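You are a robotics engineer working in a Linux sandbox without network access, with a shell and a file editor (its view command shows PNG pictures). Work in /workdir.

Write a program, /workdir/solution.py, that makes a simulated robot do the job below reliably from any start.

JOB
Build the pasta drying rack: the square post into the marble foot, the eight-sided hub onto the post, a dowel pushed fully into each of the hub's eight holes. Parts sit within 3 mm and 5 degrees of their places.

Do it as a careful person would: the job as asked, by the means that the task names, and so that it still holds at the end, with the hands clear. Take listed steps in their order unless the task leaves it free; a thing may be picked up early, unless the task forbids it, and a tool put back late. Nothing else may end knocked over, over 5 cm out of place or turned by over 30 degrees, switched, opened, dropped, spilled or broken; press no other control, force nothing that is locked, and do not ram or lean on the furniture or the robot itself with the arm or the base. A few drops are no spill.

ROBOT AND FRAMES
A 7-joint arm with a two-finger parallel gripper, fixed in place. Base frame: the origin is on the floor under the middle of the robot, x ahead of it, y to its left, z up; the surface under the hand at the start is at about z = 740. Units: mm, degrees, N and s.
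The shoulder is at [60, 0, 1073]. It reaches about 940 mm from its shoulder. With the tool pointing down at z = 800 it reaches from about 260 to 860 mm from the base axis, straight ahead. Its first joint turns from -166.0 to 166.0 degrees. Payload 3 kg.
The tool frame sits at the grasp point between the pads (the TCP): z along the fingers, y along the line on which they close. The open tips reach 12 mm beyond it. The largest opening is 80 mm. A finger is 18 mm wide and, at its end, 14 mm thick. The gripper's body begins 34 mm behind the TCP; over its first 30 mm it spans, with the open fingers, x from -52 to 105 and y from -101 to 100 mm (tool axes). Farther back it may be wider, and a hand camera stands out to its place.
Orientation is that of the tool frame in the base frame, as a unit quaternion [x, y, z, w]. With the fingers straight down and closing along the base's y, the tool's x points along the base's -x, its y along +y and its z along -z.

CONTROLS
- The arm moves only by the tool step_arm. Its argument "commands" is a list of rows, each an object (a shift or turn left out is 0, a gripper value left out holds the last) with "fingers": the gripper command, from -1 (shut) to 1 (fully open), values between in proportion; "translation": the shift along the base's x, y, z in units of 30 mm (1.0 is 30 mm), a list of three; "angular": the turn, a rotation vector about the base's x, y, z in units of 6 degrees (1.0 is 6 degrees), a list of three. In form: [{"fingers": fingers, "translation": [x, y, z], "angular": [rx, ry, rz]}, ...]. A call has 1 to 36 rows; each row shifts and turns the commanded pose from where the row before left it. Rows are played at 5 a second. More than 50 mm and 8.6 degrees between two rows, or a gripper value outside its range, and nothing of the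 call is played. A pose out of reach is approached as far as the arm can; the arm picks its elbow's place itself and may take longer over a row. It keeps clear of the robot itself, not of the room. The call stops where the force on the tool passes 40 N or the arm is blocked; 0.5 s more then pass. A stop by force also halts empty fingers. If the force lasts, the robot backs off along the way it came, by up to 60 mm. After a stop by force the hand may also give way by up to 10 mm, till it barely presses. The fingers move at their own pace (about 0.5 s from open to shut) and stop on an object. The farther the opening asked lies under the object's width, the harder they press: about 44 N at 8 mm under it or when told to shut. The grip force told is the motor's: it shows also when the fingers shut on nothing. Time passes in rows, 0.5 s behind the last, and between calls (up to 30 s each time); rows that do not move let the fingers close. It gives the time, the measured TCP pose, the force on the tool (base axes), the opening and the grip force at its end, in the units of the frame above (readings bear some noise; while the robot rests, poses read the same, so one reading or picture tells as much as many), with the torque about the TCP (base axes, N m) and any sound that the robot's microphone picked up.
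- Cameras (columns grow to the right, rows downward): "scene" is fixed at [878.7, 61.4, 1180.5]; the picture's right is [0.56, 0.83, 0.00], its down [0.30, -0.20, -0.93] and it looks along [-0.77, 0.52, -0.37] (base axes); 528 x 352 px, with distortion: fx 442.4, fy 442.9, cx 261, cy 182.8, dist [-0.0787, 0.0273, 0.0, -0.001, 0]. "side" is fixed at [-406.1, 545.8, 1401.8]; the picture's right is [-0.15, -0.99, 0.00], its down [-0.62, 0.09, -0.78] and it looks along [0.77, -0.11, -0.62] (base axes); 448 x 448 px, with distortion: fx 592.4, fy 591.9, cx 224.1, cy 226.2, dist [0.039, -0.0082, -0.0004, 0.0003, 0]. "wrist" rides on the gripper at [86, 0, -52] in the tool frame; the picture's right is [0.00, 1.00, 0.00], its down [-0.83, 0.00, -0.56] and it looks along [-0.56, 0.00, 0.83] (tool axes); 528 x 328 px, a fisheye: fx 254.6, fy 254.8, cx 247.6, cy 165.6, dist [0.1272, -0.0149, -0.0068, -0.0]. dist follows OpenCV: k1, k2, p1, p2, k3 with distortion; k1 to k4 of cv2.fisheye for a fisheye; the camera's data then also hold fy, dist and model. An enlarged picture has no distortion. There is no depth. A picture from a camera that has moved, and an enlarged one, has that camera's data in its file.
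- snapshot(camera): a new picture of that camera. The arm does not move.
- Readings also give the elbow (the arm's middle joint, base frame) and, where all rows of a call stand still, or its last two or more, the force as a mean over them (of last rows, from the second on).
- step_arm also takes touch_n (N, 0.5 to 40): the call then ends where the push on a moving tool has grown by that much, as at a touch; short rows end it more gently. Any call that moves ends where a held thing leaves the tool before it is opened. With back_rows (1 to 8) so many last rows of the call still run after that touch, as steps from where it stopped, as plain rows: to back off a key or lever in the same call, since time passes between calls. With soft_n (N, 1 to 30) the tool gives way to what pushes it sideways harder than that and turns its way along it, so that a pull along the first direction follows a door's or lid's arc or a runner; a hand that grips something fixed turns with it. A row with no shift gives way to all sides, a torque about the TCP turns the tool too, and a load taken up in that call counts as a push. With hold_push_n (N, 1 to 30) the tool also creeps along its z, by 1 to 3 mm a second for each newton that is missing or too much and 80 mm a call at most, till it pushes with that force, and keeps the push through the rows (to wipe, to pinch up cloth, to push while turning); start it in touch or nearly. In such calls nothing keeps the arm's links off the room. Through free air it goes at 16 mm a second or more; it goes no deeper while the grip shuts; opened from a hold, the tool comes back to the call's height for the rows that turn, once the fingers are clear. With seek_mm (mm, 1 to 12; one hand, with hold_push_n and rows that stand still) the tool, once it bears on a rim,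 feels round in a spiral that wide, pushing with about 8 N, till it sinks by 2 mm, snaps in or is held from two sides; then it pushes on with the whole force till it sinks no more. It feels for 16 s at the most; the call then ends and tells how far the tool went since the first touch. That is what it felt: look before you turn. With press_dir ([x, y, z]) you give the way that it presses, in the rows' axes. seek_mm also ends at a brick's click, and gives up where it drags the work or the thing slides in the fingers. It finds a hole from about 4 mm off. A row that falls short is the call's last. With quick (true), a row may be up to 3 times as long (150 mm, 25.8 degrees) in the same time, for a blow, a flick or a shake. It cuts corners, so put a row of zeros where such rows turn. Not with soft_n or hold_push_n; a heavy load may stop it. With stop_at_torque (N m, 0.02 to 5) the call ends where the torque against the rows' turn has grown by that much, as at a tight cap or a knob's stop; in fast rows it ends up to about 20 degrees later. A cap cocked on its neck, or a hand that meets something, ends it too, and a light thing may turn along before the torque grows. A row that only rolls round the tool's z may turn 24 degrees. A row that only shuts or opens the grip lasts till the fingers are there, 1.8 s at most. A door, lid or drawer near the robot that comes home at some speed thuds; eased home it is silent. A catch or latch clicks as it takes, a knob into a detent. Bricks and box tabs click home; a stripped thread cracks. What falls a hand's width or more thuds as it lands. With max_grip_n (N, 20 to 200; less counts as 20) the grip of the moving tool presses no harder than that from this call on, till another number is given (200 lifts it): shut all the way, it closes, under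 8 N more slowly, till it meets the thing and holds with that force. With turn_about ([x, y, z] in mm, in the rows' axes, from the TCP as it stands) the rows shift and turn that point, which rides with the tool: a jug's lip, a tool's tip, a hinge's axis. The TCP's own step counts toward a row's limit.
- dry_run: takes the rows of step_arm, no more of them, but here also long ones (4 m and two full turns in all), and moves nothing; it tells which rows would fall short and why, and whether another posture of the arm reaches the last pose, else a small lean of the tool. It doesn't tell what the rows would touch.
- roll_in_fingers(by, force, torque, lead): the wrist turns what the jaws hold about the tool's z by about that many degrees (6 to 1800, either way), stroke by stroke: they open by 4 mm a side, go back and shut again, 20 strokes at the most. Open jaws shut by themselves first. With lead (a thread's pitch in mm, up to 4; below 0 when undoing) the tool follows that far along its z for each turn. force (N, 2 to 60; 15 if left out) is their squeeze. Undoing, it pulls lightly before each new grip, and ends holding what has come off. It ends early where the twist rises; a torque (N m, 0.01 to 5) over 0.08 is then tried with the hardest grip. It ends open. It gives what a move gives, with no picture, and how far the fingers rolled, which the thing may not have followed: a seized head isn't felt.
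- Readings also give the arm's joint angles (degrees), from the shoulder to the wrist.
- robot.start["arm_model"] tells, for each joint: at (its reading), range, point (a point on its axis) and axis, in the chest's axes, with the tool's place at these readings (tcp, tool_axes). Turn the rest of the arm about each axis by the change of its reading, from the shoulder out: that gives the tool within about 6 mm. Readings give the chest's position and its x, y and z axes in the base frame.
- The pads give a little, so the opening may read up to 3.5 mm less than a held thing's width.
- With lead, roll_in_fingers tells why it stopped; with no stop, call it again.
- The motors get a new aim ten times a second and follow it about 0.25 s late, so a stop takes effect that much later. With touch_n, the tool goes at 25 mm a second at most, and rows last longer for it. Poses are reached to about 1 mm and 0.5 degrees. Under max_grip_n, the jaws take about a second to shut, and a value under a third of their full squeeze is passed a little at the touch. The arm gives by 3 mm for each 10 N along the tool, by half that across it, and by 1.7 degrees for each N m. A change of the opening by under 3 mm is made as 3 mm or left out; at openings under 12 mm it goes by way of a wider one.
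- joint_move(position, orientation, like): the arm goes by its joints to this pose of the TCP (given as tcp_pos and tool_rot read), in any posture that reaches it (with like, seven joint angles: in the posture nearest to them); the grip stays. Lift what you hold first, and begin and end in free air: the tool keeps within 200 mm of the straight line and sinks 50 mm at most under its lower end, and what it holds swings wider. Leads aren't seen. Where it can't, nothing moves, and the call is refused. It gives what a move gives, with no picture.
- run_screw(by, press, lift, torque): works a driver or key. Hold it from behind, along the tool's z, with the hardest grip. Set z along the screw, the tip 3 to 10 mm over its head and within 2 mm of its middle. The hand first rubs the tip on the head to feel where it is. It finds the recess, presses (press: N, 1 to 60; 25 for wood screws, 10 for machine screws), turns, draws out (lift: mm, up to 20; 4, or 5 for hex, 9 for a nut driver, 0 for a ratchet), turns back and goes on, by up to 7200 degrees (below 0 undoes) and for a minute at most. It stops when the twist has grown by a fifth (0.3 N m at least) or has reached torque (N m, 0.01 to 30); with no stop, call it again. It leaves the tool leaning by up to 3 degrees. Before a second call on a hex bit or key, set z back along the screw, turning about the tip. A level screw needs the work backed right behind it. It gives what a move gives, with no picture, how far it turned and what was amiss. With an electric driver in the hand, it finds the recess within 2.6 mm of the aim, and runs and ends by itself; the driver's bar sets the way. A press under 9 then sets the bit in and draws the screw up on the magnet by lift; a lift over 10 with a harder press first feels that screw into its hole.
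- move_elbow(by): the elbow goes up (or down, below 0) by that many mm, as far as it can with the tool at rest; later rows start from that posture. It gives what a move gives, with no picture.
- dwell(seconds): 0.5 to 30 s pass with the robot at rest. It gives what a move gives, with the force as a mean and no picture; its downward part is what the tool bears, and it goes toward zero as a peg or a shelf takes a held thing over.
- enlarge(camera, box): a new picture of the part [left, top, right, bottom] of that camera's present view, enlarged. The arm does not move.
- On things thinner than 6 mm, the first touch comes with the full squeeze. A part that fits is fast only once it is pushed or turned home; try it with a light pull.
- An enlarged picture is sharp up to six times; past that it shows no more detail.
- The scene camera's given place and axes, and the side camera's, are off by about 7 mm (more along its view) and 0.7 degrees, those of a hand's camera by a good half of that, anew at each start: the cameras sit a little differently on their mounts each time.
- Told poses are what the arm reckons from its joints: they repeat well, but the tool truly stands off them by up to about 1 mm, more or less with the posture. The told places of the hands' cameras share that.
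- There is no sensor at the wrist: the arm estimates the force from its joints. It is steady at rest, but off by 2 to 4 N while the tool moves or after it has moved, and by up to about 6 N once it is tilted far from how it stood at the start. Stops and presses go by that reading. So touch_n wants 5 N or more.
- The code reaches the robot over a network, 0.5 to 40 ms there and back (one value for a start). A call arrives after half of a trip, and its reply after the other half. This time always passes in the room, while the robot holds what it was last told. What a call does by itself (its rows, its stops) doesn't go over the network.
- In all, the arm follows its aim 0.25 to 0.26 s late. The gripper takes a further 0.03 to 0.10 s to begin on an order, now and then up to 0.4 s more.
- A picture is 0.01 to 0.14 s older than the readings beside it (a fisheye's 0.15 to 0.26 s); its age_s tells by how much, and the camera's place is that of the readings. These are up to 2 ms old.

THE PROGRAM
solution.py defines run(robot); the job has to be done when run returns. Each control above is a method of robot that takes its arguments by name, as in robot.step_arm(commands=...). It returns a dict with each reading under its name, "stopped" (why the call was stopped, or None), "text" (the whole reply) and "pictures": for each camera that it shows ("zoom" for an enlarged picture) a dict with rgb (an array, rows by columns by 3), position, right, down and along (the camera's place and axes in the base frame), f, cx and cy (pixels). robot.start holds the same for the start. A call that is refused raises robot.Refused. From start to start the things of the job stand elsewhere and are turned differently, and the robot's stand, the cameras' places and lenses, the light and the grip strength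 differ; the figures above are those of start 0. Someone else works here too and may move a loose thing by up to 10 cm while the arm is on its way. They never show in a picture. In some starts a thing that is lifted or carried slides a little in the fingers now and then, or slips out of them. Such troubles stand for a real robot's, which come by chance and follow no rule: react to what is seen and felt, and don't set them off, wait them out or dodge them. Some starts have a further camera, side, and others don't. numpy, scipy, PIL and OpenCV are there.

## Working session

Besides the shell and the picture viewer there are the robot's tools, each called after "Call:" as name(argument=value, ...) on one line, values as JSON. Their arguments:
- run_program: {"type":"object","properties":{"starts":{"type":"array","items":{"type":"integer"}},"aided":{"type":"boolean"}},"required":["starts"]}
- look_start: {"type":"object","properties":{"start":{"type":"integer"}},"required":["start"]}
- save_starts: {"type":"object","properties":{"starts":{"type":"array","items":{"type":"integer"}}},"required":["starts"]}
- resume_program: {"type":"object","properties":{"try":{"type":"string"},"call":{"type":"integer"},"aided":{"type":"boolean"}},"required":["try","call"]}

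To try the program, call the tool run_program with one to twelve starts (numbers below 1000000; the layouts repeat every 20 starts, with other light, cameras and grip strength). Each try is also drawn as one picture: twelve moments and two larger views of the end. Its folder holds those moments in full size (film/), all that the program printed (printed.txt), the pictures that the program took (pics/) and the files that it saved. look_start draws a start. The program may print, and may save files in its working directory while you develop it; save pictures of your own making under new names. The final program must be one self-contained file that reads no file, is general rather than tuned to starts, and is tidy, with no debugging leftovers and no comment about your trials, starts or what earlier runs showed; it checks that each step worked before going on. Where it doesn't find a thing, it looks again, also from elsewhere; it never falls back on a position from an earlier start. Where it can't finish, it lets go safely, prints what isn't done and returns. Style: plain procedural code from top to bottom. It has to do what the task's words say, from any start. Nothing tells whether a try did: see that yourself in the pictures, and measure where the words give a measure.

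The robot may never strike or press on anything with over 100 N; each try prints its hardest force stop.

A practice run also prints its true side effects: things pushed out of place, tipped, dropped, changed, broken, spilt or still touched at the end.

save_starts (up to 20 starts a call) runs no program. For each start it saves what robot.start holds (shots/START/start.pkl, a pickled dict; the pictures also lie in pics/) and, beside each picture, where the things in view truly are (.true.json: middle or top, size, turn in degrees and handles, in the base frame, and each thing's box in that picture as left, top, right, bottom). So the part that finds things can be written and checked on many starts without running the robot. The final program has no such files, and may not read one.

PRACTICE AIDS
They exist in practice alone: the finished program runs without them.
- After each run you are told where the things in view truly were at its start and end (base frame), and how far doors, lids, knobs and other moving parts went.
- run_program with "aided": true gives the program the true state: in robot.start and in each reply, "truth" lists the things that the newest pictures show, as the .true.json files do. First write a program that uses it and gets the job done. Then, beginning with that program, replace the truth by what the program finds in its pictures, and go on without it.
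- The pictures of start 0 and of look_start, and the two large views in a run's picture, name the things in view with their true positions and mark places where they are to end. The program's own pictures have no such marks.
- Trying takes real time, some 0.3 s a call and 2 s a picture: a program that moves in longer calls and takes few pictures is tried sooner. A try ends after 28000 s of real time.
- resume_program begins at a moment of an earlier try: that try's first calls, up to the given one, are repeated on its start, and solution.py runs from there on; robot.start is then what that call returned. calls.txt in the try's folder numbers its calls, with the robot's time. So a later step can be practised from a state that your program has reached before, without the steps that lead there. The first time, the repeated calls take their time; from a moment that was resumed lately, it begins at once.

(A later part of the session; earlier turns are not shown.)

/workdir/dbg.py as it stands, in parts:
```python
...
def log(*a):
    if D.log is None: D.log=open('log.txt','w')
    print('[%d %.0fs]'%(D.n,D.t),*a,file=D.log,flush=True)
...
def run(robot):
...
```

Call:
run_program(starts=[1,2,3,4], aided=true)

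```text
start 1: the program ran to its end; ended at 751 s after 481 calls; force stops 0; side effects: none; picture: runs/018_start1/film.png
truly, at the start (base frame, mm): marble foot middle [455.0, 578.0, 767.0], turned -48.0 degrees; square post middle [573.0, 650.0, 752.0], turned -47.0 degrees; eight-sided hub middle [300.0, 498.0, 779.0], turned -73.0 degrees; dowel middle [463.0, 301.0, 758.0], turned 39.0 degrees; dowel middle [489.0, 323.0, 758.0], turned 39.0 degrees; dowel middle [516.0, 344.0, 758.0], turned 39.0 degrees; dowel middle [542.0, 365.0, 758.0], turned 39.0 degrees; dowel middle [569.0, 386.0, 758.0], turned 39.0 degrees; dowel middle [596.0, 408.0, 758.0], turned 39.0 degrees; dowel middle [622.0, 429.0, 758.0], turned 39.0 degrees; dowel middle [649.0, 450.0, 758.0], turned 39.0 degrees; curd mould middle [757.0, 78.0, 773.0], turned 45.0 degrees; whey pan middle [686.0, 219.0, 751.0], turned 45.0 degrees; follower disc middle [841.0, 163.0, 754.0], turned 45.0 degrees; dowel rest middle [556.0, 376.0, 749.0], turned -51.0 degrees
truly, at the end (base frame, mm): marble foot middle [455.0, 577.0, 767.0], turned -48.0 degrees; square post middle [455.0, 577.0, 866.0], turned 132.0 degrees; eight-sided hub middle [455.0, 577.0, 997.0], turned -48.0 degrees; dowel middle [450.0, 479.0, 995.0], turned 12.0 degrees; dowel middle [521.0, 505.0, 995.0], turned 56.0 degrees; dowel middle [553.0, 572.0, 995.0], turned 103.0 degrees; dowel middle [382.0, 512.0, 995.0], turned -35.0 degrees; dowel middle [528.0, 643.0, 995.0], turned 147.0 degrees; dowel middle [357.0, 583.0, 995.0], turned -76.0 degrees; dowel middle [460.0, 675.0, 995.0], turned -170.0 degrees; dowel middle [389.0, 650.0, 995.0], turned -125.0 degrees
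truly, parts that move: brown mailer right inner wall turns from 90 (shut) to 0 (open) degrees: 0 at the start, 0 to 0 on the way, 0 at the end; brown mailer right wall top turns from 90 (shut) to 0 (open) degrees: 0 at the start, 0 to 0 on the way, 0 at the end; brown mailer right outer wall turns from 90 (shut) to 0 (open) degrees: -0 at the start, -0 to -0 on the way, -0 at the end; brown mailer right back ear turns from 90 (shut) to 0 (open) degrees: 0 at the start, 0 to 0 on the way, 0 at the end; brown mailer right front ear turns from 90 (shut) to 0 (open) degrees: -0 at the start, -0 to -0 on the way, -0 at the end; brown mailer right lid wing turns from 90 (shut) to 0 (open) degrees: 0 at the start, 0 to 0 on the way, 0 at the end
The rack is built.

start 2: the program ran to its end; ended at 865 s after 554 calls; force stops 0; side effects: none; picture: runs/018_start2/film.png
truly, at the start (base frame, mm): marble foot middle [277.0, 652.0, 767.0], turned 37.0 degrees; square post middle [382.0, 741.0, 752.0], turned -46.0 degrees; eight-sided hub middle [103.0, 591.0, 779.0], turned 20.0 degrees; dowel middle [287.0, 365.0, 758.0], turned 45.0 degrees; dowel middle [311.0, 389.0, 758.0], turned 45.0 degrees; dowel middle [335.0, 413.0, 758.0], turned 45.0 degrees; dowel middle [359.0, 437.0, 758.0], turned 45.0 degrees; dowel middle [383.0, 461.0, 758.0], turned 45.0 degrees; dowel middle [407.0, 485.0, 758.0], turned 45.0 degrees; dowel middle [431.0, 509.0, 758.0], turned 45.0 degrees; dowel middle [455.0, 533.0, 758.0], turned 45.0 degrees; dowel rest middle [371.0, 450.0, 749.0], turned -45.0 degrees; whey pan middle [509.0, 325.0, 751.0], turned 45.0 degrees; curd mould middle [580.0, 184.0, 773.0], turned 45.0 degrees; follower disc middle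 [665.0, 269.0, 754.0], turned 45.0 degrees; press base middle [711.0, 506.0, 856.0], turned 45.0 degrees
truly, at the end (base frame, mm): marble foot middle [273.0, 648.0, 767.0], turned 37.0 degrees; square post middle [273.0, 648.0, 866.0], turned 127.0 degrees; eight-sided hub middle [273.0, 648.0, 997.0], turned 37.0 degrees; dowel middle [260.0, 551.0, 995.0], turned 162.0 degrees; dowel middle [333.0, 571.0, 995.0], turned 51.0 degrees; dowel middle [371.0, 636.0, 995.0], turned 96.0 degrees; dowel middle [195.0, 589.0, 995.0], turned -38.0 degrees; dowel middle [351.0, 708.0, 995.0], turned 144.0 degrees; dowel middle [287.0, 746.0, 995.0], turned -173.0 degrees; dowel middle [176.0, 661.0, 996.0], turned -80.0 degrees; dowel middle [214.0, 726.0, 995.0], turned -127.0 degrees
truly, parts that move: brown mailer right inner wall turns from 90 (shut) to 0 (open) degrees: 0 at the start, 0 to 0 on the way, 0 at the end; brown mailer right wall top turns from 90 (shut) to 0 (open) degrees: 0 at the start, 0 to 0 on the way, 0 at the end; brown mailer right outer wall turns from 90 (shut) to 0 (open) degrees: -0 at the start, -0 to -0 on the way, -0 at the end; brown mailer right back ear turns from 90 (shut) to 0 (open) degrees: 0 at the start, 0 to 0 on the way, 0 at the end; brown mailer right front ear turns from 90 (shut) to 0 (open) degrees: -0 at the start, -0 to -0 on the way, -0 at the end; brown mailer right lid wing turns from 90 (shut) to 0 (open) degrees: 0 at the start, 0 to 0 on the way, 0 at the end
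Trouble: the post isn't where it was.
The rack is built.

start 3: the program ran to its end; ended at 1163 s after 878 calls; force stops 0; side effects: none; picture: runs/018_start3/film.png
truly, at the start (base frame, mm): marble foot middle [260.0, 627.0, 767.0], turned -54.0 degrees; square post middle [423.0, 700.0, 752.0], turned -38.0 degrees; eight-sided hub middle [214.0, 458.0, 779.0], turned 139.0 degrees; dowel middle [314.0, 346.0, 758.0], turned 48.0 degrees; dowel middle [337.0, 372.0, 758.0], turned 48.0 degrees; dowel middle [360.0, 397.0, 758.0], turned 48.0 degrees; dowel middle [383.0, 422.0, 758.0], turned 48.0 degrees; dowel middle [406.0, 447.0, 758.0], turned 48.0 degrees; dowel middle [429.0, 472.0, 758.0], turned 48.0 degrees; dowel middle [452.0, 497.0, 758.0], turned 48.0 degrees; dowel middle [475.0, 522.0, 758.0], turned 48.0 degrees; whey pan middle [544.0, 290.0, 751.0], turned 45.0 degrees; curd mould middle [615.0, 149.0, 773.0], turned 45.0 degrees; dowel rest middle [395.0, 435.0, 749.0], turned -42.0 degrees; follower disc middle [700.0, 234.0, 754.0], turned 45.0 degrees
truly, at the end (base frame, mm): marble foot middle [260.0, 627.0, 767.0], turned -54.0 degrees; square post middle [260.0, 627.0, 866.0], turned 126.0 degrees; eight-sided hub middle [260.0, 627.0, 997.0], turned 126.0 degrees; dowel middle [317.0, 547.0, 995.0], turned 48.0 degrees; dowel middle [245.0, 518.0, 989.0], turned 24.0 degrees; dowel middle [357.0, 613.0, 995.0], turned 98.0 degrees; dowel middle [181.0, 569.0, 995.0], turned -37.0 degrees; dowel middle [339.0, 685.0, 995.0], turned 143.0 degrees; dowel middle [275.0, 724.0, 996.0], turned -170.0 degrees; dowel middle [163.0, 642.0, 995.0], turned -85.0 degrees; dowel middle [201.0, 706.0, 995.0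], turned -130.0 degrees
truly, parts that move: brown mailer right inner wall turns from 90 (shut) to 0 (open) degrees: 0 at the start, 0 to 0 on the way, 0 at the end; brown mailer right wall top turns from 90 (shut) to 0 (open) degrees: 0 at the start, 0 to 0 on the way, 0 at the end; brown mailer right outer wall turns from 90 (shut) to 0 (open) degrees: -0 at the start, -0 to -0 on the way, -0 at the end; brown mailer right back ear turns from 90 (shut) to 0 (open) degrees: 0 at the start, 0 to 0 on the way, 0 at the end; brown mailer right front ear turns from 90 (shut) to 0 (open) degrees: -0 at the start, -0 to -0 on the way, -0 at the end; brown mailer right lid wing turns from 90 (shut) to 0 (open) degrees: 0 at the start, 0 to 0 on the way, 0 at the end
Trouble: the post slipped out of the fingers.
Trouble: a dowel is out of its hole.
Trouble: the hand didn't get where it should (stopped in row 13: the force on the tool changed by as much as was asked; the commanded pose now lies on the row's line, as far along as the tool got).
Trouble: the hub isn't where it was.
Trouble: the hub isn't where it was.
Trouble: the dowel isn't where it was.
Trouble: no dowel lies where the hand can grip it.
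Trouble: the dowel isn't where it was.
Trouble: no dowel lies where the hand can grip it.
Trouble: no dowel lies where the hand can grip it.
Trouble: no dowel lies where the hand can grip it.
Trouble: a dowel is out of its hole.
Not done: 1 holes have no dowel; 2 dowels may not be fully in.

start 4: the program ran to its end; ended at 908 s after 586 calls; force stops 0; side effects: none; picture: runs/018_start4/film.png
truly, at the start (base frame, mm): marble foot middle [303.0, 599.0, 767.0], turned -31.0 degrees; square post middle [501.0, 587.0, 752.0], turned -40.0 degrees; eight-sided hub middle [252.0, 417.0, 779.0], turned -48.0 degrees; dowel middle [370.0, 290.0, 758.0], turned 45.0 degrees; dowel middle [394.0, 314.0, 758.0], turned 45.0 degrees; dowel middle [418.0, 338.0, 758.0], turned 45.0 degrees; dowel middle [442.0, 363.0, 758.0], turned 45.0 degrees; dowel middle [466.0, 387.0, 758.0], turned 45.0 degrees; dowel middle [490.0, 411.0, 758.0], turned 45.0 degrees; dowel middle [514.0, 435.0, 758.0], turned 45.0 degrees; dowel middle [538.0, 459.0, 758.0], turned 45.0 degrees; dowel rest middle [455.0, 375.0, 749.0], turned -45.0 degrees
truly, at the end (base frame, mm): marble foot middle [303.0, 599.0, 767.0], turned -31.0 degrees; square post middle [303.0, 599.0, 866.0], turned 149.0 degrees; eight-sided hub middle [303.0, 599.0, 997.0], turned -31.0 degrees; dowel middle [328.0, 504.0, 996.0], turned 34.0 degrees; dowel middle [387.0, 549.0, 995.0], turned 76.0 degrees; dowel middle [253.0, 515.0, 995.0], turned -17.0 degrees; dowel middle [398.0, 624.0, 995.0], turned 121.0 degrees; dowel middle [353.0, 684.0, 995.0], turned 166.0 degrees; dowel middle [208.0, 575.0, 995.0], turned -61.0 degrees; dowel middle [279.0, 694.0, 995.0], turned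 -150.0 degrees; dowel middle [219.0, 650.0, 995.0], turned -104.0 degrees
truly, parts that move: brown mailer right inner wall turns from 90 (shut) to 0 (open) degrees: 0 at the start, 0 to 0 on the way, 0 at the end; brown mailer right wall top turns from 90 (shut) to 0 (open) degrees: 0 at the start, 0 to 0 on the way, 0 at the end; brown mailer right outer wall turns from 90 (shut) to 0 (open) degrees: -0 at the start, -0 to -0 on the way, -0 at the end; brown mailer right back ear turns from 90 (shut) to 0 (open) degrees: 0 at the start, 0 to 0 on the way, 0 at the end; brown mailer right front ear turns from 90 (shut) to 0 (open) degrees: -0 at the start, -0 to -0 on the way, -0 at the end; brown mailer right lid wing turns from 90 (shut) to 0 (open) degrees: 0 at the start, 0 to 0 on the way, 0 at the end
Trouble: the post didn't go into the foot.
Trouble: the arm can't swing there (it found no way there; nothing moved).
Trouble: the arm can't swing there (it found no way there; nothing moved).
Not done: 1 dowels may not be fully in.
```

```bash
cd /workdir; for s in 1 2 3 4; do echo "--- $s"; ls -l --time-style=full-iso runs/018_start$s/*.pkl | awk '{print $7}' | sed -n '1p;$p' | cut -c1-8| tr '\n' ' '; echo; grep -h "WITNESS\|witness\|PUSH\|in hand dowel" runs/018_start$s/log.txt | cut -c1-200 | sed 's/q \[.*//; s/ d[0-9][0-9][0-9]//g' | head -34; done
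```

```text
--- 1
10:45:08 11:13:13 
[161 240s]   in hand dowel tip [-54.22   0.14   3.98] change [-0.06  0.14 -2.15] turn [ 0.   -3.07  0.27] op 10.8 q 0.97
[166 246s]   WITNESS tip really higher by 0.0 pitch 0.0 axial 0.0 (q 0.52 0.00) est centre [371.1 668.7 998.5] TRUE dowel [371.0, 668.0, 999.0] yaw -141.0 tilt 89
[177 262s]   PUSH hole 2 dir 77 from [ 1.  -0.2  2.9] f0 -1.3 1:0.1 3:0.2 6:0.4 9:1.3 12:1.0 16:0.5 18:0.2 21:0.8 24:0.6 25:3.6 27:5.9 -> 27.4 
[203 312s]   in hand dowel tip [-52.99  -0.08  -2.82] change [ 0.18 -0.08 -1.26] turn [-0.03 -1.14  0.19] op 10.8 q 0.95
[208 318s]   WITNESS tip really higher by -1.0 pitch 0.2 axial 0.0 (q 0.52 1.00) est centre [461.4 700.5 998.1] TRUE dowel [461.0, 701.0, 999.0] yaw 176.0 tilt 90
[219 334s]   PUSH hole 1 dir 32 from [1.  0.5 2.2] f0 0.7 1:-0.2 4:-0.7 7:-1.1 10:-0.7 13:-0.2 16:0.4 19:1.8 22:1.4 25:1.5 27:4.1 29:6.2 -> 29.4 
[245 384s]   in hand dowel tip [-54.07   0.39  13.71] change [-0.63  0.39  0.41] turn [0.06 0.01 0.41] op 10.8 q 0.95
[250 390s]   WITNESS tip really higher by 0.3 pitch 0.6 axial 3.0 (q 0.50 1.00) est centre [331.8 587.1 997. ] TRUE dowel [331.0, 586.0, 998.0] yaw -88.0 tilt 91
[261 407s]   PUSH hole 3 dir 121 from [1.4 0.2 1.8] f0 -2.5 1:0.1 4:0.4 7:1.0 10:0.6 14:1.0 15:1.2 19:1.4 22:2.0 25:1.5 28:2.7 29:6.6 -> 29.1 
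[287 454s]   in hand dowel tip [-53.55  -0.76  -1.53] change [ 0.18 -0.76 -0.51] turn [-0.04 -0.37  0.26] op 10.8 q 0.95
[292 460s]   WITNESS tip really higher by -1.0 pitch -0.0 axial -0.0 (q 0.40 0.93) est centre [544.  661.2 997.4] TRUE dowel [544.0, 661.0, 998.0] yaw 133.0 tilt 90
[302 475s]   PUSH hole 0 dir -14 from [0.9 0.7 1.8] f0 1.7 1:-0.4 3:0.1 6:2.5 10:0.0 13:0.8 16:0.8 19:0.5 22:0.2 25:0.3 26:5.5 -> 26.3 
[328 522s]   in hand dowel tip [-53.59   0.5    6.69] change [-0.61  0.5  -7.02] turn [ 0.05 -8.92  0.28] op 10.8 q 0.97
[333 529s]   WITNESS tip really higher by 0.5 pitch 0.6 axial -0.0 (q 0.50 0.98) est centre [362.7 498.2 999. ] TRUE dowel [363.0, 497.0, 1000.0] yaw -51.0 tilt 89
[343 542s]   PUSH hole 4 dir 166 from [ 1.3 -0.6  2.1] f0 -2.4 1:0.2 4:0.3 7:0.8 9:1.4 13:1.8 15:1.3 18:1.1 22:1.3 24:1.8 26:6.7 -> 25.9 
[369 589s]   in hand dowel tip [-53.89  -0.85   4.93] change [ 0.1  -0.85 -1.55] turn [ 0.   -1.    0.22] op 10.7 q 0.92
[374 594s]   WITNESS tip really higher by -1.4 pitch 0.0 axial -0.1 (q 0.57 0.98) est centre [ 573.7  574.4 1000. ] TRUE dowel [574.0, 573.0, 1001.0] yaw 77.0 tilt 89
[384 610s]   PUSH hole 7 dir -59 from [ 1.1 -0.1  2. ] f0 2.3 1:-0.0 4:-0.2 7:0.7 11:-0.0 13:0.0 16:0.4 19:0.9 22:0.5 23:3.8 25:6.2 -> 25.3 
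[410 653s]   in hand dowel tip [-52.95  -0.56  12.05] change [ 0.87 -0.56 -1.41] turn [ 0.04 -1.18  0.3 ] op 10.8 q 0.98
[415 659s]   WITNESS tip really higher by 0.4 pitch 0.0 axial 2.2 (q 0.59 0.78) est centre [ 535.1  488.2 1000.8] TRUE dowel [535.0, 489.0, 1001.0] yaw 33.0 tilt 88
[424 671s]   PUSH hole 6 dir -104 from [0.9 0.3 1.7] f0 0.1 1:0.4 4:0.6 7:0.5 10:0.7 13:0.6 16:1.4 19:1.7 22:2.3 23:5.2 -> 23.2 
[450 714s]   in hand dowel tip [-51.88  -0.11  12.23] change [ 1.36 -0.11 -2.11] turn [ 0.03 -1.42  0.17] op 10.8 q 0.93
[455 719s]   WITNESS tip really higher by -1.4 pitch 0.3 axial 1.0 (q 0.39 0.91) est centre [448.  456.4 998.5] TRUE dowel [448.0, 457.0, 999.0] yaw -8.0 tilt 89
[465 733s]   PUSH hole 5 dir -149 from [0.8 0.2 1.9] f0 -0.4 1:0.5 4:0.4 7:0.3 10:0.1 12:0.6 15:0.2 19:0.5 21:0.5 24:2.4 26:6.9 -> 25.7 
--- 2
10:45:08 11:17:54 
[199 314s]   in hand dowel tip [-52.95  -0.11  -0.69] change [-0.07 -0.11  0.04] turn [-0.05 -0.13  0.32] op 10.8 q 0.92
[204 319s]   WITNESS tip really higher by -0.6 pitch -0.6 axial 3.3 (q 0.57 0.98) est centre [198.5 745.9 998. ] TRUE dowel [198.0, 746.0, 999.0] yaw -149.0 tilt 89
[215 334s]   PUSH hole 2 dir 55 from [ 0.5 -0.2  2.3] f0 0.1 0:-2.1 4:-1.0 6:-0.8 10:-0.4 13:0.6 16:-0.5 18:-1.7 21:0.1 24:0.6 26:2.0 28:4.5 -> 28.3 
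[242 385s]   in hand dowel tip [-51.4    0.42  12.8 ] change [ 2.29  0.42 -0.39] turn [ 0.03 -0.09  0.21] op 10.8 q 0.93
[247 391s]   WITNESS tip really higher by -0.4 pitch -0.4 axial 0.5 (q 0.41 0.91) est centre [151.8 664.  998.3] TRUE dowel [154.0, 663.0, 999.0] yaw -103.0 tilt 89
[257 404s]   PUSH hole 3 dir 101 from [ 0.7 -0.1  2.4] f0 -1.7 1:1.2 4:1.4 7:2.1 10:3.0 12:2.8 16:2.9 19:3.2 22:2.8 24:4.8 25:8.0 -> 24.9 
[284 453s]   in hand dowel tip [-54.29  -0.54  -1.82] change [ 0.07 -0.54 -0.04] turn [-0.04 -0.32  0.29] op 10.8 q 0.97
[289 458s]   WITNESS tip really higher by -0.8 pitch -0.4 axial 1.2 (q 0.62 0.97) est centre [287.9 771.  996.1] TRUE dowel [288.0, 772.0, 997.0] yaw 174.0 tilt 90
[293 464s]   PUSH hole 1 dir 11 from [0.5 0.5 2. ] f0 -1.1 1:0.4 4:-0.6 8:1.1 9:5.7 -> 9.4 
[301 476s]   in hand dowel tip [-54.16  -0.47  -2.7 ] change [ 0.13  0.07 -0.88] turn [ 0.02 -0.8  -0.14] op 10.8 q 0.95
[306 481s]   WITNESS tip really higher by -1.0 pitch -0.3 axial 1.9 (q 0.61 0.97) est centre [ 288.7  769.7 1000.1] TRUE dowel [289.0, 770.0, 1000.0] yaw 171.0 tilt 90
[317 498s]   PUSH hole 1 dir 11 from [ 3.5 -0.5  2. ] f0 -1.5 1:2.1 4:-0.4 7:1.4 10:1.4 13:0.4 17:-0.9 19:-0.3 21:1.3 25:1.4 27:4.4 30:7.4 -> 29.7 
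[344 545s]   in hand dowel tip [-53.06  -0.73  -1.49] change [ 0.13 -0.73 -0.36] turn [-0.02 -0.34  0.17] op 10.5 q 0.99
[349 550s]   WITNESS tip really higher by 1.7 pitch -1.8 axial 2.1 (q 0.55 0.67) est centre [368.7 725.2 998. ] TRUE dowel [370.0, 725.0, 998.0] yaw 127.0 tilt 90
[359 566s]   PUSH hole 0 dir -34 from [ 1.2 -0.1  2.4] f0 -0.3 1:-0.1 4:-0.3 7:-0.0 10:1.4 13:0.6 16:0.2 19:0.7 22:0.8 25:0.6 27:5.1 -> 26.6 
[385 612s]   in hand dowel tip [-51.67   0.75  13.16] change [ 1.53  0.75 -0.86] turn [ 0.   -0.43  0.01] op 10.8 q 0.98
[390 618s]   WITNESS tip really higher by 0.4 pitch 0.5 axial -0.0 (q 0.48 0.75) est centre [174.  577.5 999.3] TRUE dowel [176.0, 578.0, 1000.0] yaw -57.0 tilt 89
[393 623s]   PUSH hole 4 dir 145 from [1.3 0.1 1.8] f0 0.2 1:0.1 4:2.9 5:5.3 -> 5.1 
[401 635s]   in hand dowel tip [-50.66   0.68  12.7 ] change [ 1.01 -0.08 -0.46] turn [-0.   -0.09 -0.02] op 10.8 q 0.96
[406 640s]   WITNESS tip really higher by -0.0 pitch 0.6 axial -0.0 (q 0.52 0.76) est centre [ 175.2  577.2 1003. ] TRUE dowel [178.0, 578.0, 1003.0] yaw -63.0 tilt 88
[415 654s]   PUSH hole 4 dir 145 from [ 3.3 -0.1  2. ] f0 1.8 1:-0.7 3:0.0 7:0.4 10:-1.0 13:-0.4 16:0.5 18:0.5 22:1.3 24:4.8 -> 23.5 
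[441 700s]   in hand dowel tip [-50.75  -0.51  13.58] change [ 2.05 -0.51 -0.52] turn [-0.   -0.4  -0.01] op 10.8 q 0.93
[446 705s]   WITNESS tip really higher by -0.6 pitch 0.4 axial 0.0 (q 0.48 0.54) est centre [ 392.1  634.8 1001.3] TRUE dowel [390.0, 635.0, 1002.0] yaw 69.0 tilt 88
[456 718s]   PUSH hole 7 dir -79 from [ 1.2 -0.3  2.2] f0 0.8 1:-0.5 3:-0.1 7:1.0 9:0.7 13:1.1 16:0.7 19:2.0 21:1.6 22:5.1 25:6.4 -> 24.9 
[482 762s]   in hand dowel tip [-51.8    0.24  13.55] change [ 0.93  0.24 -0.25] turn [-0.02 -0.32 -0.14] op 10.8 q 0.99
[487 767s]   WITNESS tip really higher by 0.0 pitch 0.0 axial 0.0 (q 0.58 0.00) est centre [ 346.1  552.6 1000.8] TRUE dowel [346.0, 554.0, 1001.0] yaw 24.0 tilt 88
[497 782s]   PUSH hole 6 dir -124 from [ 0.6 -0.1  1.9] f0 0.5 1:0.4 3:-0.9 7:0.7 10:1.3 13:1.5 16:1.4 19:0.9 22:2.7 23:5.1 26:7.3 -> 25.6 
[523 826s]   in hand dowel tip [-53.15   0.31  13.47] change [ 0.57  0.31 -0.24] turn [ 0.02 -0.43  0.14] op 10.8 q 0.92
[528 832s]   WITNESS tip really higher by 1.2 pitch 0.1 axial -1.5 (q 0.52 0.33) est centre [255.8 528.2 999.3] TRUE dowel [257.0, 528.0, 1000.0] yaw 177.0 tilt 89
[538 847s]   PUSH hole 5 dir -170 from [1.1 0.7 2. ] f0 2.3 0:-2.2 4:-0.7 7:-0.9 10:1.0 13:-0.9 16:-2.0 19:-1.7 22:-0.4 25:1.1 27:4.1 -> 26.5 
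--- 3
10:45:08 11:29:13 
[206 316s]   in hand dowel tip [-53.04   0.5   -1.96] change [ 0.13  0.5  -0.93] turn [ 0.   -1.08 -0.01] op 10.9 q 0.97
[211 322s]   WITNESS tip really higher by 0.0 pitch 0.0 axial 0.0 (q 0.66 0.00) est centre [187.7 724.9 998.8] TRUE dowel [187.0, 725.0, 999.0] yaw -146.0 tilt 90
[221 335s]   PUSH hole 2 dir 54 from [0.9 0.4 1.7] f0 0.1 1:-0.7 4:-0.3 6:-0.5 9:1.1 13:1.9 16:2.1 18:1.8 22:2.7 25:2.8 26:7.2 -> 25.8 
[247 387s]   in hand dowel tip [-52.2    0.51  11.34] change [ 1.19  0.51 -2.  ] turn [-0.   -1.93 -0.02] op 10.9 q 0.99
[252 393s]   WITNESS tip really higher by -0.9 pitch 0.3 axial 3.3 (q 0.69 1.00) est centre [140.4 644.1 999.1] TRUE dowel [141.0, 644.0, 999.0] yaw -101.0 tilt 90
[262 406s]   PUSH hole 3 dir 99 from [ 1.4 -0.6  1.4] f0 1.8 1:0.1 4:-0.7 8:0.7 11:0.5 13:0.9 16:-0.5 19:-0.1 23:-0.5 24:2.0 26:4.8 -> 25.6 
[288 453s]   in hand dowel tip [-52.3   -0.27   5.66] change [ 1.91 -0.27 -0.07] turn [ 0.   -0.12 -0.02] op 10.9 q 0.99
[293 459s]   WITNESS tip really higher by -0.3 pitch 0.5 axial -0.0 (q 0.67 0.96) est centre [276.5 749.3 997.1] TRUE dowel [276.0, 748.0, 997.0] yaw 178.0 tilt 91
[303 474s]   PUSH hole 1 dir 9 from [ 1.3 -0.3  2. ] f0 0.1 1:0.3 4:0.4 7:1.3 10:0.9 13:1.0 16:1.2 19:0.9 22:0.8 25:1.1 27:5.8 -> 26.9 
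[329 519s]   in hand dowel tip [-51.62  -0.5    5.94] change [ 2.63 -0.5  -0.45] turn [-0.   -0.12 -0.03] op 10.9 q 0.99
[334 524s]   WITNESS tip really higher by -1.0 pitch 0.4 axial 0.0 (q 0.77 0.91) est centre [356.6 701.9 998.7] TRUE dowel [356.0, 701.0, 999.0] yaw 120.0 tilt 89
[344 539s]   PUSH hole 0 dir -36 from [ 0.8 -0.1  1.9] f0 1.0 2:-0.5 4:-0.3 7:-1.2 10:-0.1 14:-0.6 16:-0.5 19:-0.7 23:0.3 24:2.0 26:4.8 -> 26.4 
[370 586s]   in hand dowel tip [-52.53   0.54  13.87] change [ 1.05  0.54 -0.85] turn [-0.04 -0.37 -0.25] op 10.9 q 0.99
[375 592s]   WITNESS tip really higher by -0.5 pitch 0.1 axial 0.0 (q 0.74 0.99) est centre [161.8 556.3 999. ] TRUE dowel [162.0, 557.0, 999.0] yaw -57.0 tilt 90
[385 605s]   PUSH hole 4 dir 144 from [ 0.8 -0.4  1.8] f0 1.4 1:-0.3 4:0.0 7:0.6 10:0.8 13:1.2 16:-0.5 19:-0.1 22:0.1 24:3.5 26:5.7 -> 26.4 
[411 649s]   in hand dowel tip [-52.43  -0.58  13.8 ] change [ 1.66 -0.58 -0.08] turn [-0.03 -0.33 -0.2 ] op 10.9 q 0.98
[416 655s]   WITNESS tip really higher by -0.5 pitch 0.4 axial -1.1 (q 0.76 0.96) est centre [ 379.6  611.1 1001.1] TRUE dowel [378.0, 611.0, 1001.0] yaw 71.0 tilt 89
[426 668s]   PUSH hole 7 dir -81 from [ 1.3 -0.1  2.1] f0 0.5 1:-0.2 4:0.5 8:1.5 10:1.6 13:1.1 17:1.2 19:2.5 22:3.3 23:4.7 25:6.9 -> 25.4 
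[452 713s]   in hand dowel tip [-74.53   0.02   6.04] change [-20.54   0.02  -8.11] turn [-0.01 -9.39 -0.06] op 11.0 q 0.93
[457 719s]   WITNESS tip really higher by -0.5 pitch 0.3 axial 1.3 (q 0.75 0.71) est centre [ 241.7  507.9 1000.5] TRUE dowel [238.0, 488.0, 1002.0] yaw -18.0 tilt 88
[468 734s]   PUSH hole 5 dir -171 from [0.3 0.5 1.7] f0 2.7 1:-0.3 4:-0.7 7:-1.0 10:-1.5 13:-1.7 16:-1.4 19:-1.5 23:-1.2 25:-1.9 28:-2.2 32:-2.5 -> 31.7 
[494 779s]   in hand dowel tip [-52.23  -0.35  13.16] change [ 1.05 -0.35 -0.55] turn [-0.02 -0.37 -0.16] op 11.0 q 0.99
[499 784s]   WITNESS tip really higher by 0.2 pitch -0.3 axial -4.3 (q 0.53 1.00) est centre [332.1 528.5 998.5] TRUE dowel [331.0, 529.0, 999.0] yaw 30.0 tilt 89
[509 799s]   PUSH hole 6 dir -126 from [0.2 0.3 2.6] f0 1.7 1:-0.9 3:-0.5 7:-0.1 10:-0.4 13:0.3 16:0.8 19:-0.4 21:0.5 24:3.2 25:6.1 -> 24.7 
[860 1142s]   WITNESS tip really higher by -1.5 pitch 1.6 axial 0.0 (q 0.59 0.25) est centre [246.7 527.7 994.5] TRUE dowel [245.0, 519.0, 989.0] yaw 24.0 tilt 97
[862 1145s]   PUSH hole 5 dir -171 from [  0.9   0.4 -20.3] f0 0.2 23:2.5 24:7.2 -> 24.3 
--- 4
10:45:07 11:20:05 
[215 334s]   in hand dowel tip [-52.88   0.66  13.42] change [ 0.03  0.66 -0.65] turn [ 0.   -0.41  0.02] op 10.7 q 0.99
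[220 340s]   WITNESS tip really higher by -0.6 pitch 0.6 axial 0.0 (q 0.81 1.00) est centre [199.9 663.2 998.8] TRUE dowel [201.0, 662.0, 999.0] yaw -128.0 tilt 89
[230 353s]   PUSH hole 2 dir 81 from [ 0.5 -0.4  1.9] f0 1.1 1:0.3 4:0.6 7:-0.3 10:0.0 13:-0.9 16:0.6 20:1.0 22:1.0 24:4.0 26:5.3 -> 25.6 
[256 401s]   in hand dowel tip [-51.97   0.5   13.77] change [ 0.49  0.5  -0.41] turn [ 0.01 -0.22  0.04] op 11.0 q 0.92
[261 407s]   WITNESS tip really higher by -0.4 pitch 0.2 axial -2.2 (q 0.67 0.95) est centre [274.7 717.7 999.3] TRUE dowel [275.0, 716.0, 999.0] yaw -171.0 tilt 89
[270 421s]   PUSH hole 1 dir 36 from [0.8 0.4 1.7] f0 1.8 1:0.1 4:-0.7 7:0.1 11:0.8 13:0.3 17:-0.1 19:0.7 22:0.9 24:4.8 -> 24.4 
[296 468s]   in hand dowel tip [-53.88   0.24  12.84] change [-0.13  0.24 -0.29] turn [-0.01 -0.24 -0.04] op 11.0 q 0.98
[301 474s]   WITNESS tip really higher by 0.4 pitch 0.6 axial -0.0 (q 0.78 0.84) est centre [184.3 569.8 997.9] TRUE dowel [185.0, 570.0, 998.0] yaw -73.0 tilt 90
[311 489s]   PUSH hole 3 dir 126 from [ 0.8 -0.7  2.4] f0 -0.8 2:0.2 4:0.6 7:0.5 10:0.5 13:0.6 16:1.7 20:1.3 22:0.7 25:2.6 26:6.9 -> 26.3 
[337 536s]   in hand dowel tip [-53.93   0.26   5.63] change [-0.06  0.26 -0.81] turn [ 0.   -0.34  0.15] op 11.0 q 1.00
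[342 541s]   WITNESS tip really higher by -0.3 pitch 0.3 axial 0.6 (q 0.91 0.99) est centre [364.9 706.1 999.1] TRUE dowel [364.0, 706.0, 999.0] yaw 144.0 tilt 90
[352 557s]   PUSH hole 0 dir -9 from [0.3 0.2 2.5] f0 2.2 1:-0.1 4:0.5 7:-0.1 10:0.1 13:0.8 16:0.7 19:-0.1 23:0.4 25:1.6 27:4.8 -> 26.8 
[378 603s]   in hand dowel tip [-52.2    0.07  12.8 ] change [ 1.11  0.07 -0.6 ] turn [ 0.01 -0.38  0.07] op 11.0 q 0.98
[383 608s]   WITNESS tip really higher by -0.8 pitch -0.0 axial -1.3 (q 0.64 1.00) est centre [ 420.6  630.6 1000.6] TRUE dowel [419.0, 630.0, 1001.0] yaw 97.0 tilt 89
[393 621s]   PUSH hole 7 dir -54 from [ 1.5 -0.2  2.1] f0 2.0 1:-0.6 4:-0.4 7:1.5 10:0.7 13:0.7 16:0.7 20:0.7 22:1.5 24:4.8 27:6.0 -> 26.9 
[419 665s]   in hand dowel tip [-52.87  -0.17  13.11] change [-0.13 -0.17 -0.39] turn [ 0.01 -0.17  0.04] op 11.0 q 1.00
[424 671s]   WITNESS tip really higher by 0.0 pitch 0.0 axial 0.0 (q 0.61 0.00) est centre [ 242.   496.8 1002.5] TRUE dowel [242.0, 497.0, 1002.0] yaw -43.0 tilt 88
[433 685s]   PUSH hole 4 dir 171 from [ 1.  -0.1  2.3] f0 -1.3 1:0.1 4:-0.9 7:1.2 10:0.6 14:0.8 16:0.5 19:0.4 22:1.9 24:6.3 -> 24.4 
[459 731s]   in hand dowel tip [-52.69  -0.38  13.26] change [ 0.74 -0.38 -0.51] turn [-0.03 -0.24 -0.21] op 11.0 q 0.98
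[464 736s]   WITNESS tip really higher by -0.3 pitch 0.1 axial 0.0 (q 0.58 0.76) est centre [ 407.3  537.8 1000.7] TRUE dowel [406.0, 538.0, 1001.0] yaw 50.0 tilt 89
[474 751s]   PUSH hole 6 dir -99 from [0.5 0.2 1.6] f0 0.3 1:0.1 4:0.2 8:0.7 11:1.1 13:0.3 17:2.0 20:0.9 22:0.4 24:4.9 26:6.0 -> 25.6 
[500 794s]   in hand dowel tip [-53.17  -0.86  13.83] change [-0.34 -0.86 -0.69] turn [ 0.02 -0.16  0.12] op 10.8 q 0.99
[505 800s]   WITNESS tip really higher by -0.3 pitch 0.3 axial 0.0 (q 0.65 0.79) est centre [334.3 480.7 999.5] TRUE dowel [334.0, 480.0, 1000.0] yaw -127.0 tilt 89
[516 815s]   PUSH hole 5 dir -144 from [ 1.1 -0.2  2.6] f0 -0.7 0:-0.1 4:-0.8 7:0.2 10:0.4 13:-0.4 16:1.0 19:-0.3 23:-0.0 25:0.5 27:4.3 29:6.2 -> 29.0 
[541 849s]   WITNESS tip really higher by 0.0 pitch 0.0 axial 0.0 (q 0.62 0.00) est centre [252.1 512.6 994.5] TRUE dowel [254.0, 515.0, 995.0] yaw -16.0 tilt 92
[543 852s]   PUSH hole 4 dir 171 from [  0.9   0.  -20. ] f0 -2.9 23:5.5 24:10.3 -> 23.8 
[568 887s]   WITNESS tip really higher by 0.0 pitch 0.0 axial 0.0 (q 0.55 0.00) est centre [252.  513.6 994.7] TRUE dowel [253.0, 515.0, 995.0] yaw -17.0 tilt 92
[570 890s]   PUSH hole 4 dir 171 from [  0.9   0.8 -20.2] f0 -1.9 23:3.2 24:7.9 -> 24.1 
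```

```bash
cd /workdir; cat > lg.sh <<'EOF'
#!/bin/bash
# lg.sh run from to
grep -v "locate dowel\|WITNESS" runs/$1/log.txt | awk -v a=${2:-0} -v b=${3:-99999} '{n=substr($1,2)+0; if(n>=a&&n<=b)print}' | sed 's/stopped in row \([0-9]*\): the force on the tool changed by as much as was asked; the commanded pose now lies on the row.s line, as far along as the tool got/row \1 touch/; s/np.float64//g; s/; the commanded pose is now the measured one//; s/.<module>., .run., .run., //' | cut -c1-${W:-210}
EOF
chmod +x lg.sh; ./lg.sh 018_start4 21 190; ./lg.sh 018_start4 518 | grep -v jump
```

```text
[21 30s]   locate foot [300.  598.1 744.2] z[0.01, 0.007, 1.0] x59.2 moved [-1.5 -1.7  0.4] q 0.94 d009 TRUE  foot [303.0, 599.0, 767.0] yaw -31.0 tilt 0
[21 30s]   mount [-0.97 -3.66  4.68] [-0.59 -0.34 -0.19] foot [304.  599.4 740.1] z[0.0, 0.0, 1.0] x59.2 misfit 0.49 TRUE  foot [303.0, 599.0, 767.0] yaw -31.0 tilt 0
[24 38s]    jump [ 256.  481. 1140.] like [  68.  -19.   -0.  137.    0.   37. -180.] got [  68.  -19.   -1.  137.   -0.   37. -180.]
[27 41s]   locate post [501.5 585.6 752.1] z[-0.74, 0.673, -0.008] x-149.4 moved [-3.9 -0.2  0. ] q 0.97 d010 TRUE  post [501.0, 587.0, 752.0] yaw -40.0 tilt 90
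[29 41s]   locate hub [252.1 415.8 739.6] z[0.001, 0.0, 1.0] x-3.5 moved [ 0.4 -1.7 -0.2] q 0.95 d011 TRUE d hub [252.0, 417.0, 779.0] yaw -48.0 tilt 0
[45 46s] == pick_post cpu 4
[45 46s]   plan grip [433.6 644.9 763.2] z[0.111, 0.11, -0.988] x137.7 held [-90.   0.  12.] z[-1.0, 0.0, 0.0] x180.0 q [ 67.  35.  -5. 108.   0.  28. 105.] merit 14
[48 60s]    jump [ 280.  477. 1140.] like [ 66. -11.  -0. 123.  -4.  60.  89.] got [ 61. -11.   5. 123.  -3.  60.  89.]
[53 70s]   close_in [501.1 587.1 752.1] z[-0.74, 0.673, -0.004] x-155.8 moved [-0.4  1.5 -0. ] q 0.97 d025 d026 TRUE  post [501.0, 587.0, 752.0] yaw -40.0 tilt 90
[58 78s]   grasped post miss [0.48 0.07 0.88] [ 0.32  0.01 -0.27] op 23.7 F [-0.38  1.61  0.35] q [ 61.  56.  -0.  81.  -2.  35. 105.]
[61 80s]   in hand post tip [-209.89    0.1    12.26] change [-0.17  0.1   0.11] turn [0.44 0.24 0.1 ] op 23.7 q 0.95 d027 d028
[63 86s] == stand_post cpu 8
[65 90s]    jump [ 364.  387. 1140.] like [ 27.  12.  -0. 116.  69. 115.  48.] got [ 28.  12.  -1. 116.  69. 115.  48.]
[67 91s]   locate foot [305.  599.5 738. ] z[-0.004, 0.002, 1.0] x59.2 moved [ 1.   0.1 -2.1] q 0.98 d029 TRUE  foot [303.0, 599.0, 767.0] yaw -31.0 tilt 0
[71 96s]   in hand post tip [-209.49    0.33   12.65] change [0.4  0.22 0.39] turn [ 0.09  0.31 -0.04] op 23.7 q 0.94 d030 d031
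[76 103s]    STOPPED step_arm {'touch_n': 8} row 4 touch F [0.1, 0.0, -0.2] tcp [313.7, 594.1, 1005.0]
[77 120s]   pressed (15, 1) {'seek_mm': 5} [ 315.1  589.2 1003.6] [ 0.29 -0.57  6.51]
[78 121s]   seat left 49.9 F [2.66 0.   2.57]
[79 125s] !! TROUBLE the post didn't go into the foot ['_run_module_as_main', '_run_code', 'build', 'stand_post']
[79 125s] == survey cpu 8
[81 127s] !! TROUBLE the arm can't swing there (it found no way there; nothing moved) ['survey', 'find', 'search', 'lookouts', 'visit', 'travel', 'jump']
[81 127s] == survey cpu 8
[82 127s] !! TROUBLE the arm can't swing there (it found no way there; nothing moved) ['survey', 'find', 'search', 'lookouts', 'visit', 'travel', 'jump']
[82 127s] == let_go cpu 8
[83 130s]    jump [ 334.  473. 1140.] like [ 60.  -7.   0. 119.  -2.  60.  85.] got [ 57.  -7.   3. 118.  -1.  61.  84.]
[90 147s] == survey cpu 9
[92 155s]    jump [ 271.  515. 1140.] like [  68.  -13.   -0.  131.    0.   37. -180.] got [  70.  -12.   -2.  131.   -1.   37. -180.]
[95 158s]   locate foot [303.3 598.  739.7] z[0.002, 0.002, 1.0] x59.1 moved [ 1.  -0.1  3.2] q 0.88 d032 TRUE  foot [303.0, 599.0, 767.0] yaw -31.0 tilt 0
[98 160s]   locate post [500.1 586.8 752. ] z[-0.742, 0.67, -0.008] x-148.1 moved [-2.6  0.4 -0. ] q 0.91 d033 TRUE  post [500.0, 588.0, 752.0] yaw -132.0 tilt 90
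[100 160s]   locate hub [252.  415.9 739.8] z[0.002, 0.0, 1.0] x-3.5 moved [ 0.4 -1.5 -0.1] q 0.94 d034 TRUE d hub [252.0, 417.0, 779.0] yaw -48.0 tilt 0
[119 166s] == pick_post cpu 12
[119 166s]   plan grip [453.2 629.1 760. ] z[0.259, -0.234, -0.937] x137.9 held [-56.4   0.   29.5] z[-0.94, 0.0, 0.342] x180.0 q [ 80.  43. -19.  94.  -8.  51. 114.] merit 1
[122 179s]    jump [ 292.  470. 1140.] like [ 70.  -2.   0. 111. -19.  80.  88.] got [ 59.  -2.  11. 110. -19.  80.  87.]
[127 189s]   close_in [500.3 587.9 751.6] z[-0.741, 0.671, -0.004] x-139.0 moved [ 0.2  1.1 -0.4] q 0.94 d051 d052 TRUE  post [500.0, 588.0, 752.0] yaw -132.0 tilt 90
[132 197s]   grasped post miss [ 0.38 -0.71  0.4 ] [ 0.06  0.11 -0.15] op 24.0 F [ 0.55  2.13 -0.93] q [ 71.  64. -14.  66.  -8.  57. 111.]
[135 199s]   in hand post tip [-167.92    0.48   70.03] change [ 0.53  0.48 -0.29] turn [0.07 0.04 0.08] op 24.0 q 0.91 d053 d054
[137 205s] == stand_post cpu 16
[139 209s]    jump [ 294.  429. 1140.] like [ 39.  -1.  -0. 123.  62.  96.  53.] got [ 45.  -1.  -6. 123.  62.  96.  53.]
[142 212s]   locate foot [304.7 599.1 738.9] z[-0.002, 0.002, 1.0] x59.3 moved [ 1.4  1.1 -0.8] q 0.92 d055 TRUE  foot [303.0, 599.0, 767.0] yaw -31.0 tilt 0
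[146 216s]   in hand post tip [-167.6    -0.08   69.77] change [ 0.31 -0.56 -0.26] turn [0.07 0.04 0.03] op 24.0 q 0.96 d056 d057
[151 227s]    STOPPED step_arm {'touch_n': 8} row 24 touch F [0.6, -0.2, 0.5] tcp [311.1, 595.2, 928.0]
[152 230s]   pressed (15, 3) {} [311.4 595.6 928. ] [-0.37 -2.7  13.51]
[154 233s]   seat left 1.7 F [ 0.28 -0.63  3.06]
[157 236s]   locate foot with the post [304.7 598.7 740.5] z[-0.004, 0.004, 1.0] x59.2 moved [-0.  -0.4  1.6] q 0.98 d058 TRUE  foot [303.0, 599.0, 767.0] yaw -31.0 tilt 0
[157 236s] == pick_hub cpu 16
[161 244s]    jump [ 242.  393. 1140.] like [ 65. -32.   0. 145.   0.  49.  -0.] got [ 64. -33.   1. 146.   1.  49.  -1.]
[164 247s]   locate hub [252.5 417.6 739.5] z[0.001, 0.004, 1.0] x-3.4 moved [ 0.5  1.8 -0.4] q 0.93 d059 TRUE d hub [252.0, 417.0, 779.0] yaw -48.0 tilt 0
[169 255s]   grasped hub miss [ 0.9   0.6  -0.37] [0.06 0.28 0.  ] op 26.0 F [0.46 1.97 0.26] q [ 64.  18.  -0. 154.  -4. -10.   3.]
[171 258s]   in hand hub tip [22.11 -0.64 64.49] change [-0.16 -0.6  -0.45] turn [ 0.4  -0.32  0.31] op 26.0 q 0.71 d060
[171 258s]   collar [(1.0), (0.0)] d061
[171 258s] == mount_hub cpu 16
[174 263s]    jump [ 199.  501. 1140.] like [ 74. -16.   0. 131.   4.  47. -12.] got [ 70. -16.   3. 131.   6.  48. -12.]
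[178 268s]   post top [303.67 599.68 986.6 ] [303.6 599.9 866.6] z[-0.0, 0.002, -1.0] x58.0 q 0.98 d062 d063 TRUE  post [303.0, 599.0, 866.0] yaw 149.0 tilt 180
[180 271s]   in hand hub tip [22.76 -0.85 64.26] change [ 0.65 -0.21 -0.23] turn [-0.32  0.49  0.09] op 26.0 q 0.84 d064
[186 284s]   pressed (15, 3) {} [ 303.3  601.1 1025.8] [ 0.87  0.29 13.25]
[189 287s]   seat left -1.0 F [0.92 2.41 0.01]
[519 821s] == inspect_rack range(0, 8) cpu 23
[523 829s]   locate hub [303.6 598.4 957.3] z[-0.001, -0.001, 1.0] x59.2 moved [-0.4 -0.9 -0.4] q 0.90 d114 TRUE d hub [303.0, 599.0, 997.0] yaw -31.0 tilt 0
[524 829s]    spoke [353.8 683.2 994.9] z[0.511, 0.859, -0.042] x59.4 0.98 q 0.98 d115 TRUE dowel [353.0, 684.0, 995.0] yaw 166.0 tilt 92
[525 829s]    spoke [279.3 693.8 994.8] z[-0.244, 0.969, -0.043] x105.9 0.99 q 0.99 d116 TRUE dowel [279.0, 694.0, 995.0] yaw -151.0 tilt 92
[526 829s]    spoke [219.9 649.2 994.7] z[-0.854, 0.518, -0.044] x150.9 0.98 q 0.98 d117 TRUE dowel [219.0, 650.0, 995.0] yaw -104.0 tilt 92
[527 829s]    spoke [207.5 573.8 994.6] z[-0.969, -0.243, -0.045] x-164.4 0.95 q 0.95 d118 TRUE dowel [208.0, 575.0, 995.0] yaw -61.0 tilt 92
[528 829s]    spoke [252.1 512.6 994.5] z[-0.511, -0.859, -0.045] x-121.0 0.96 q 0.96 d119 TRUE dowel [253.0, 515.0, 995.0] yaw -15.0 tilt 92
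[529 829s]    spoke [327.7 503.3 994.6] z[0.242, -0.969, -0.045] x-77.0 1.00 q 1.00 d120 TRUE dowel [328.0, 504.0, 996.0] yaw 34.0 tilt 92
[530 829s]    spoke [388.5 547.4 994.7] z[0.856, -0.516, -0.043] x-33.0 0.96 q 0.96 d121 TRUE dowel [388.0, 549.0, 995.0] yaw 76.0 tilt 92
[531 829s]    spoke [399.1 622.6 994.8] z[0.969, 0.242, -0.042] x12.7 1.00 q 1.00 d122 TRUE dowel [398.0, 623.0, 995.0] yaw 121.0 tilt 92
[531 829s]   holes {0: 21.3, 1: 21.4, 2: 22.1, 3: 20.8, 4: 20.0, 5: 21.9, 6: 20.9, 7: 21.3}
[531 829s] == push_home 4 cpu 24
[540 849s]   grasped dowel miss [0.25 0.25 0.25] [-0.28  0.16 -0.21] op 11.0 F [0.83 2.92 0.31] q [ 67.   4.   2. 127.  -3.  38.  13.]
[543 852s]   PUSH hole 4 dir 171 from [  0.9   0.  -20. ] f0 -2.9 23:5.5 24:10.3 -> 23.8 q [ 67.   5.   2. 126.  -3.  39.  12.]
[546 857s] == inspect_rack range(0, 8) cpu 24
[550 867s]   locate hub [303.9 598.8 957.4] z[-0.002, -0.001, 1.0] x59.2 moved [0.3 0.4 0.2] q 0.92 d124 TRUE d hub [303.0, 599.0, 997.0] yaw -31.0 tilt 0
[551 867s]    spoke [354.2 683.5 995. ] z[0.512, 0.858, -0.042] x60.8 0.99 q 0.99 d125 TRUE dowel [353.0, 684.0, 995.0] yaw 166.0 tilt 92
[552 867s]    spoke [279.7 694.1 994.9] z[-0.243, 0.969, -0.043] x106.6 0.99 q 0.99 d126 TRUE dowel [279.0, 694.0, 995.0] yaw -150.0 tilt 92
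[553 867s]    spoke [220.2 649.6 994.8] z[-0.854, 0.518, -0.045] x150.5 0.98 q 0.98 d127 TRUE dowel [219.0, 650.0, 995.0] yaw -104.0 tilt 92
[554 867s]    spoke [207.7 574.5 994.7] z[-0.969, -0.242, -0.045] x-165.7 0.96 q 0.96 d128 TRUE dowel [208.0, 575.0, 995.0] yaw -61.0 tilt 92
[555 867s]    spoke [252.6 513.2 994.7] z[-0.512, -0.858, -0.045] x-122.4 0.96 q 0.96 d129 TRUE dowel [253.0, 515.0, 995.0] yaw -17.0 tilt 92
[556 867s]    spoke [327.8 503.8 994.9] z[0.242, -0.969, -0.044] x-78.3 0.97 q 0.97 d130 TRUE dowel [328.0, 504.0, 996.0] yaw 34.0 tilt 92
[557 867s]    spoke [388.6 547.7 995. ] z[0.855, -0.517, -0.042] x-33.3 0.96 q 0.96 d131 TRUE dowel [387.0, 549.0, 995.0] yaw 76.0 tilt 92
[558 867s]    spoke [399.2 623.  995.1] z[0.97, 0.241, -0.042] x14.0 1.00 q 1.00 d132 TRUE dowel [398.0, 624.0, 995.0] yaw 121.0 tilt 92
[558 867s]   holes {0: 21.4, 1: 21.6, 2: 22.1, 3: 20.8, 4: 20.2, 5: 22.0, 6: 20.9, 7: 21.5}
[558 867s] == push_home 4 cpu 25
[567 887s]   grasped dowel miss [-0.33  0.76 -0.56] [ 0.07  0.36 -0.01] op 10.9 F [0.48 1.9  0.06] q [ 65.   5.   5. 127.  -3.  38.  12.]
[570 890s]   PUSH hole 4 dir 171 from [  0.9   0.8 -20.2] f0 -1.9 23:3.2 24:7.9 -> 24.1 q [ 65.   5.   5. 126.  -3.  39.  12.]
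[573 895s] == inspect_rack range(0, 8) cpu 25
[577 905s]   locate hub [303.8 598.7 957.4] z[-0.001, -0.001, 1.0] x59.1 moved [-0.  -0.1  0. ] q 0.91 d134 TRUE d hub [303.0, 599.0, 997.0] yaw -31.0 tilt 0
[578 905s]    spoke [354.2 683.2 995. ] z[0.512, 0.858, -0.042] x59.9 0.99 q 0.99 d135 TRUE dowel [353.0, 684.0, 995.0] yaw 166.0 tilt 92
[579 905s]    spoke [279.7 694.1 994.9] z[-0.242, 0.969, -0.043] x105.9 0.99 q 0.99 d136 TRUE dowel [279.0, 694.0, 995.0] yaw -150.0 tilt 92
[580 905s]    spoke [220.2 649.6 994.9] z[-0.854, 0.519, -0.044] x150.4 0.98 q 0.98 d137 TRUE dowel [219.0, 650.0, 995.0] yaw -104.0 tilt 92
[581 905s]    spoke [207.7 574.4 994.7] z[-0.969, -0.241, -0.045] x-165.1 0.92 q 0.92 d138 TRUE dowel [208.0, 575.0, 995.0] yaw -61.0 tilt 92
[582 905s]    spoke [252.5 513.1 994.7] z[-0.514, -0.856, -0.045] x-121.6 0.96 q 0.96 d139 TRUE dowel [253.0, 515.0, 995.0] yaw -17.0 tilt 92
[583 905s]    spoke [327.8 503.6 994.8] z[0.241, -0.97, -0.044] x-77.2 0.93 q 0.93 d140 TRUE dowel [328.0, 504.0, 996.0] yaw 34.0 tilt 92
[584 905s]    spoke [388.7 547.6 994.9] z[0.855, -0.518, -0.043] x-32.7 0.96 q 0.96 d141 TRUE dowel [387.0, 549.0, 995.0] yaw 76.0 tilt 92
[585 905s]    spoke [399.4 622.8 995. ] z[0.97, 0.24, -0.042] x13.3 1.00 q 1.00 d142 TRUE dowel [398.0, 624.0, 995.0] yaw 121.0 tilt 92
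[585 905s]   holes {0: 21.5, 1: 21.5, 2: 22.1, 3: 20.8, 4: 20.2, 5: 21.9, 6: 20.8, 7: 21.3}
[585 905s] == let_go cpu 26
```

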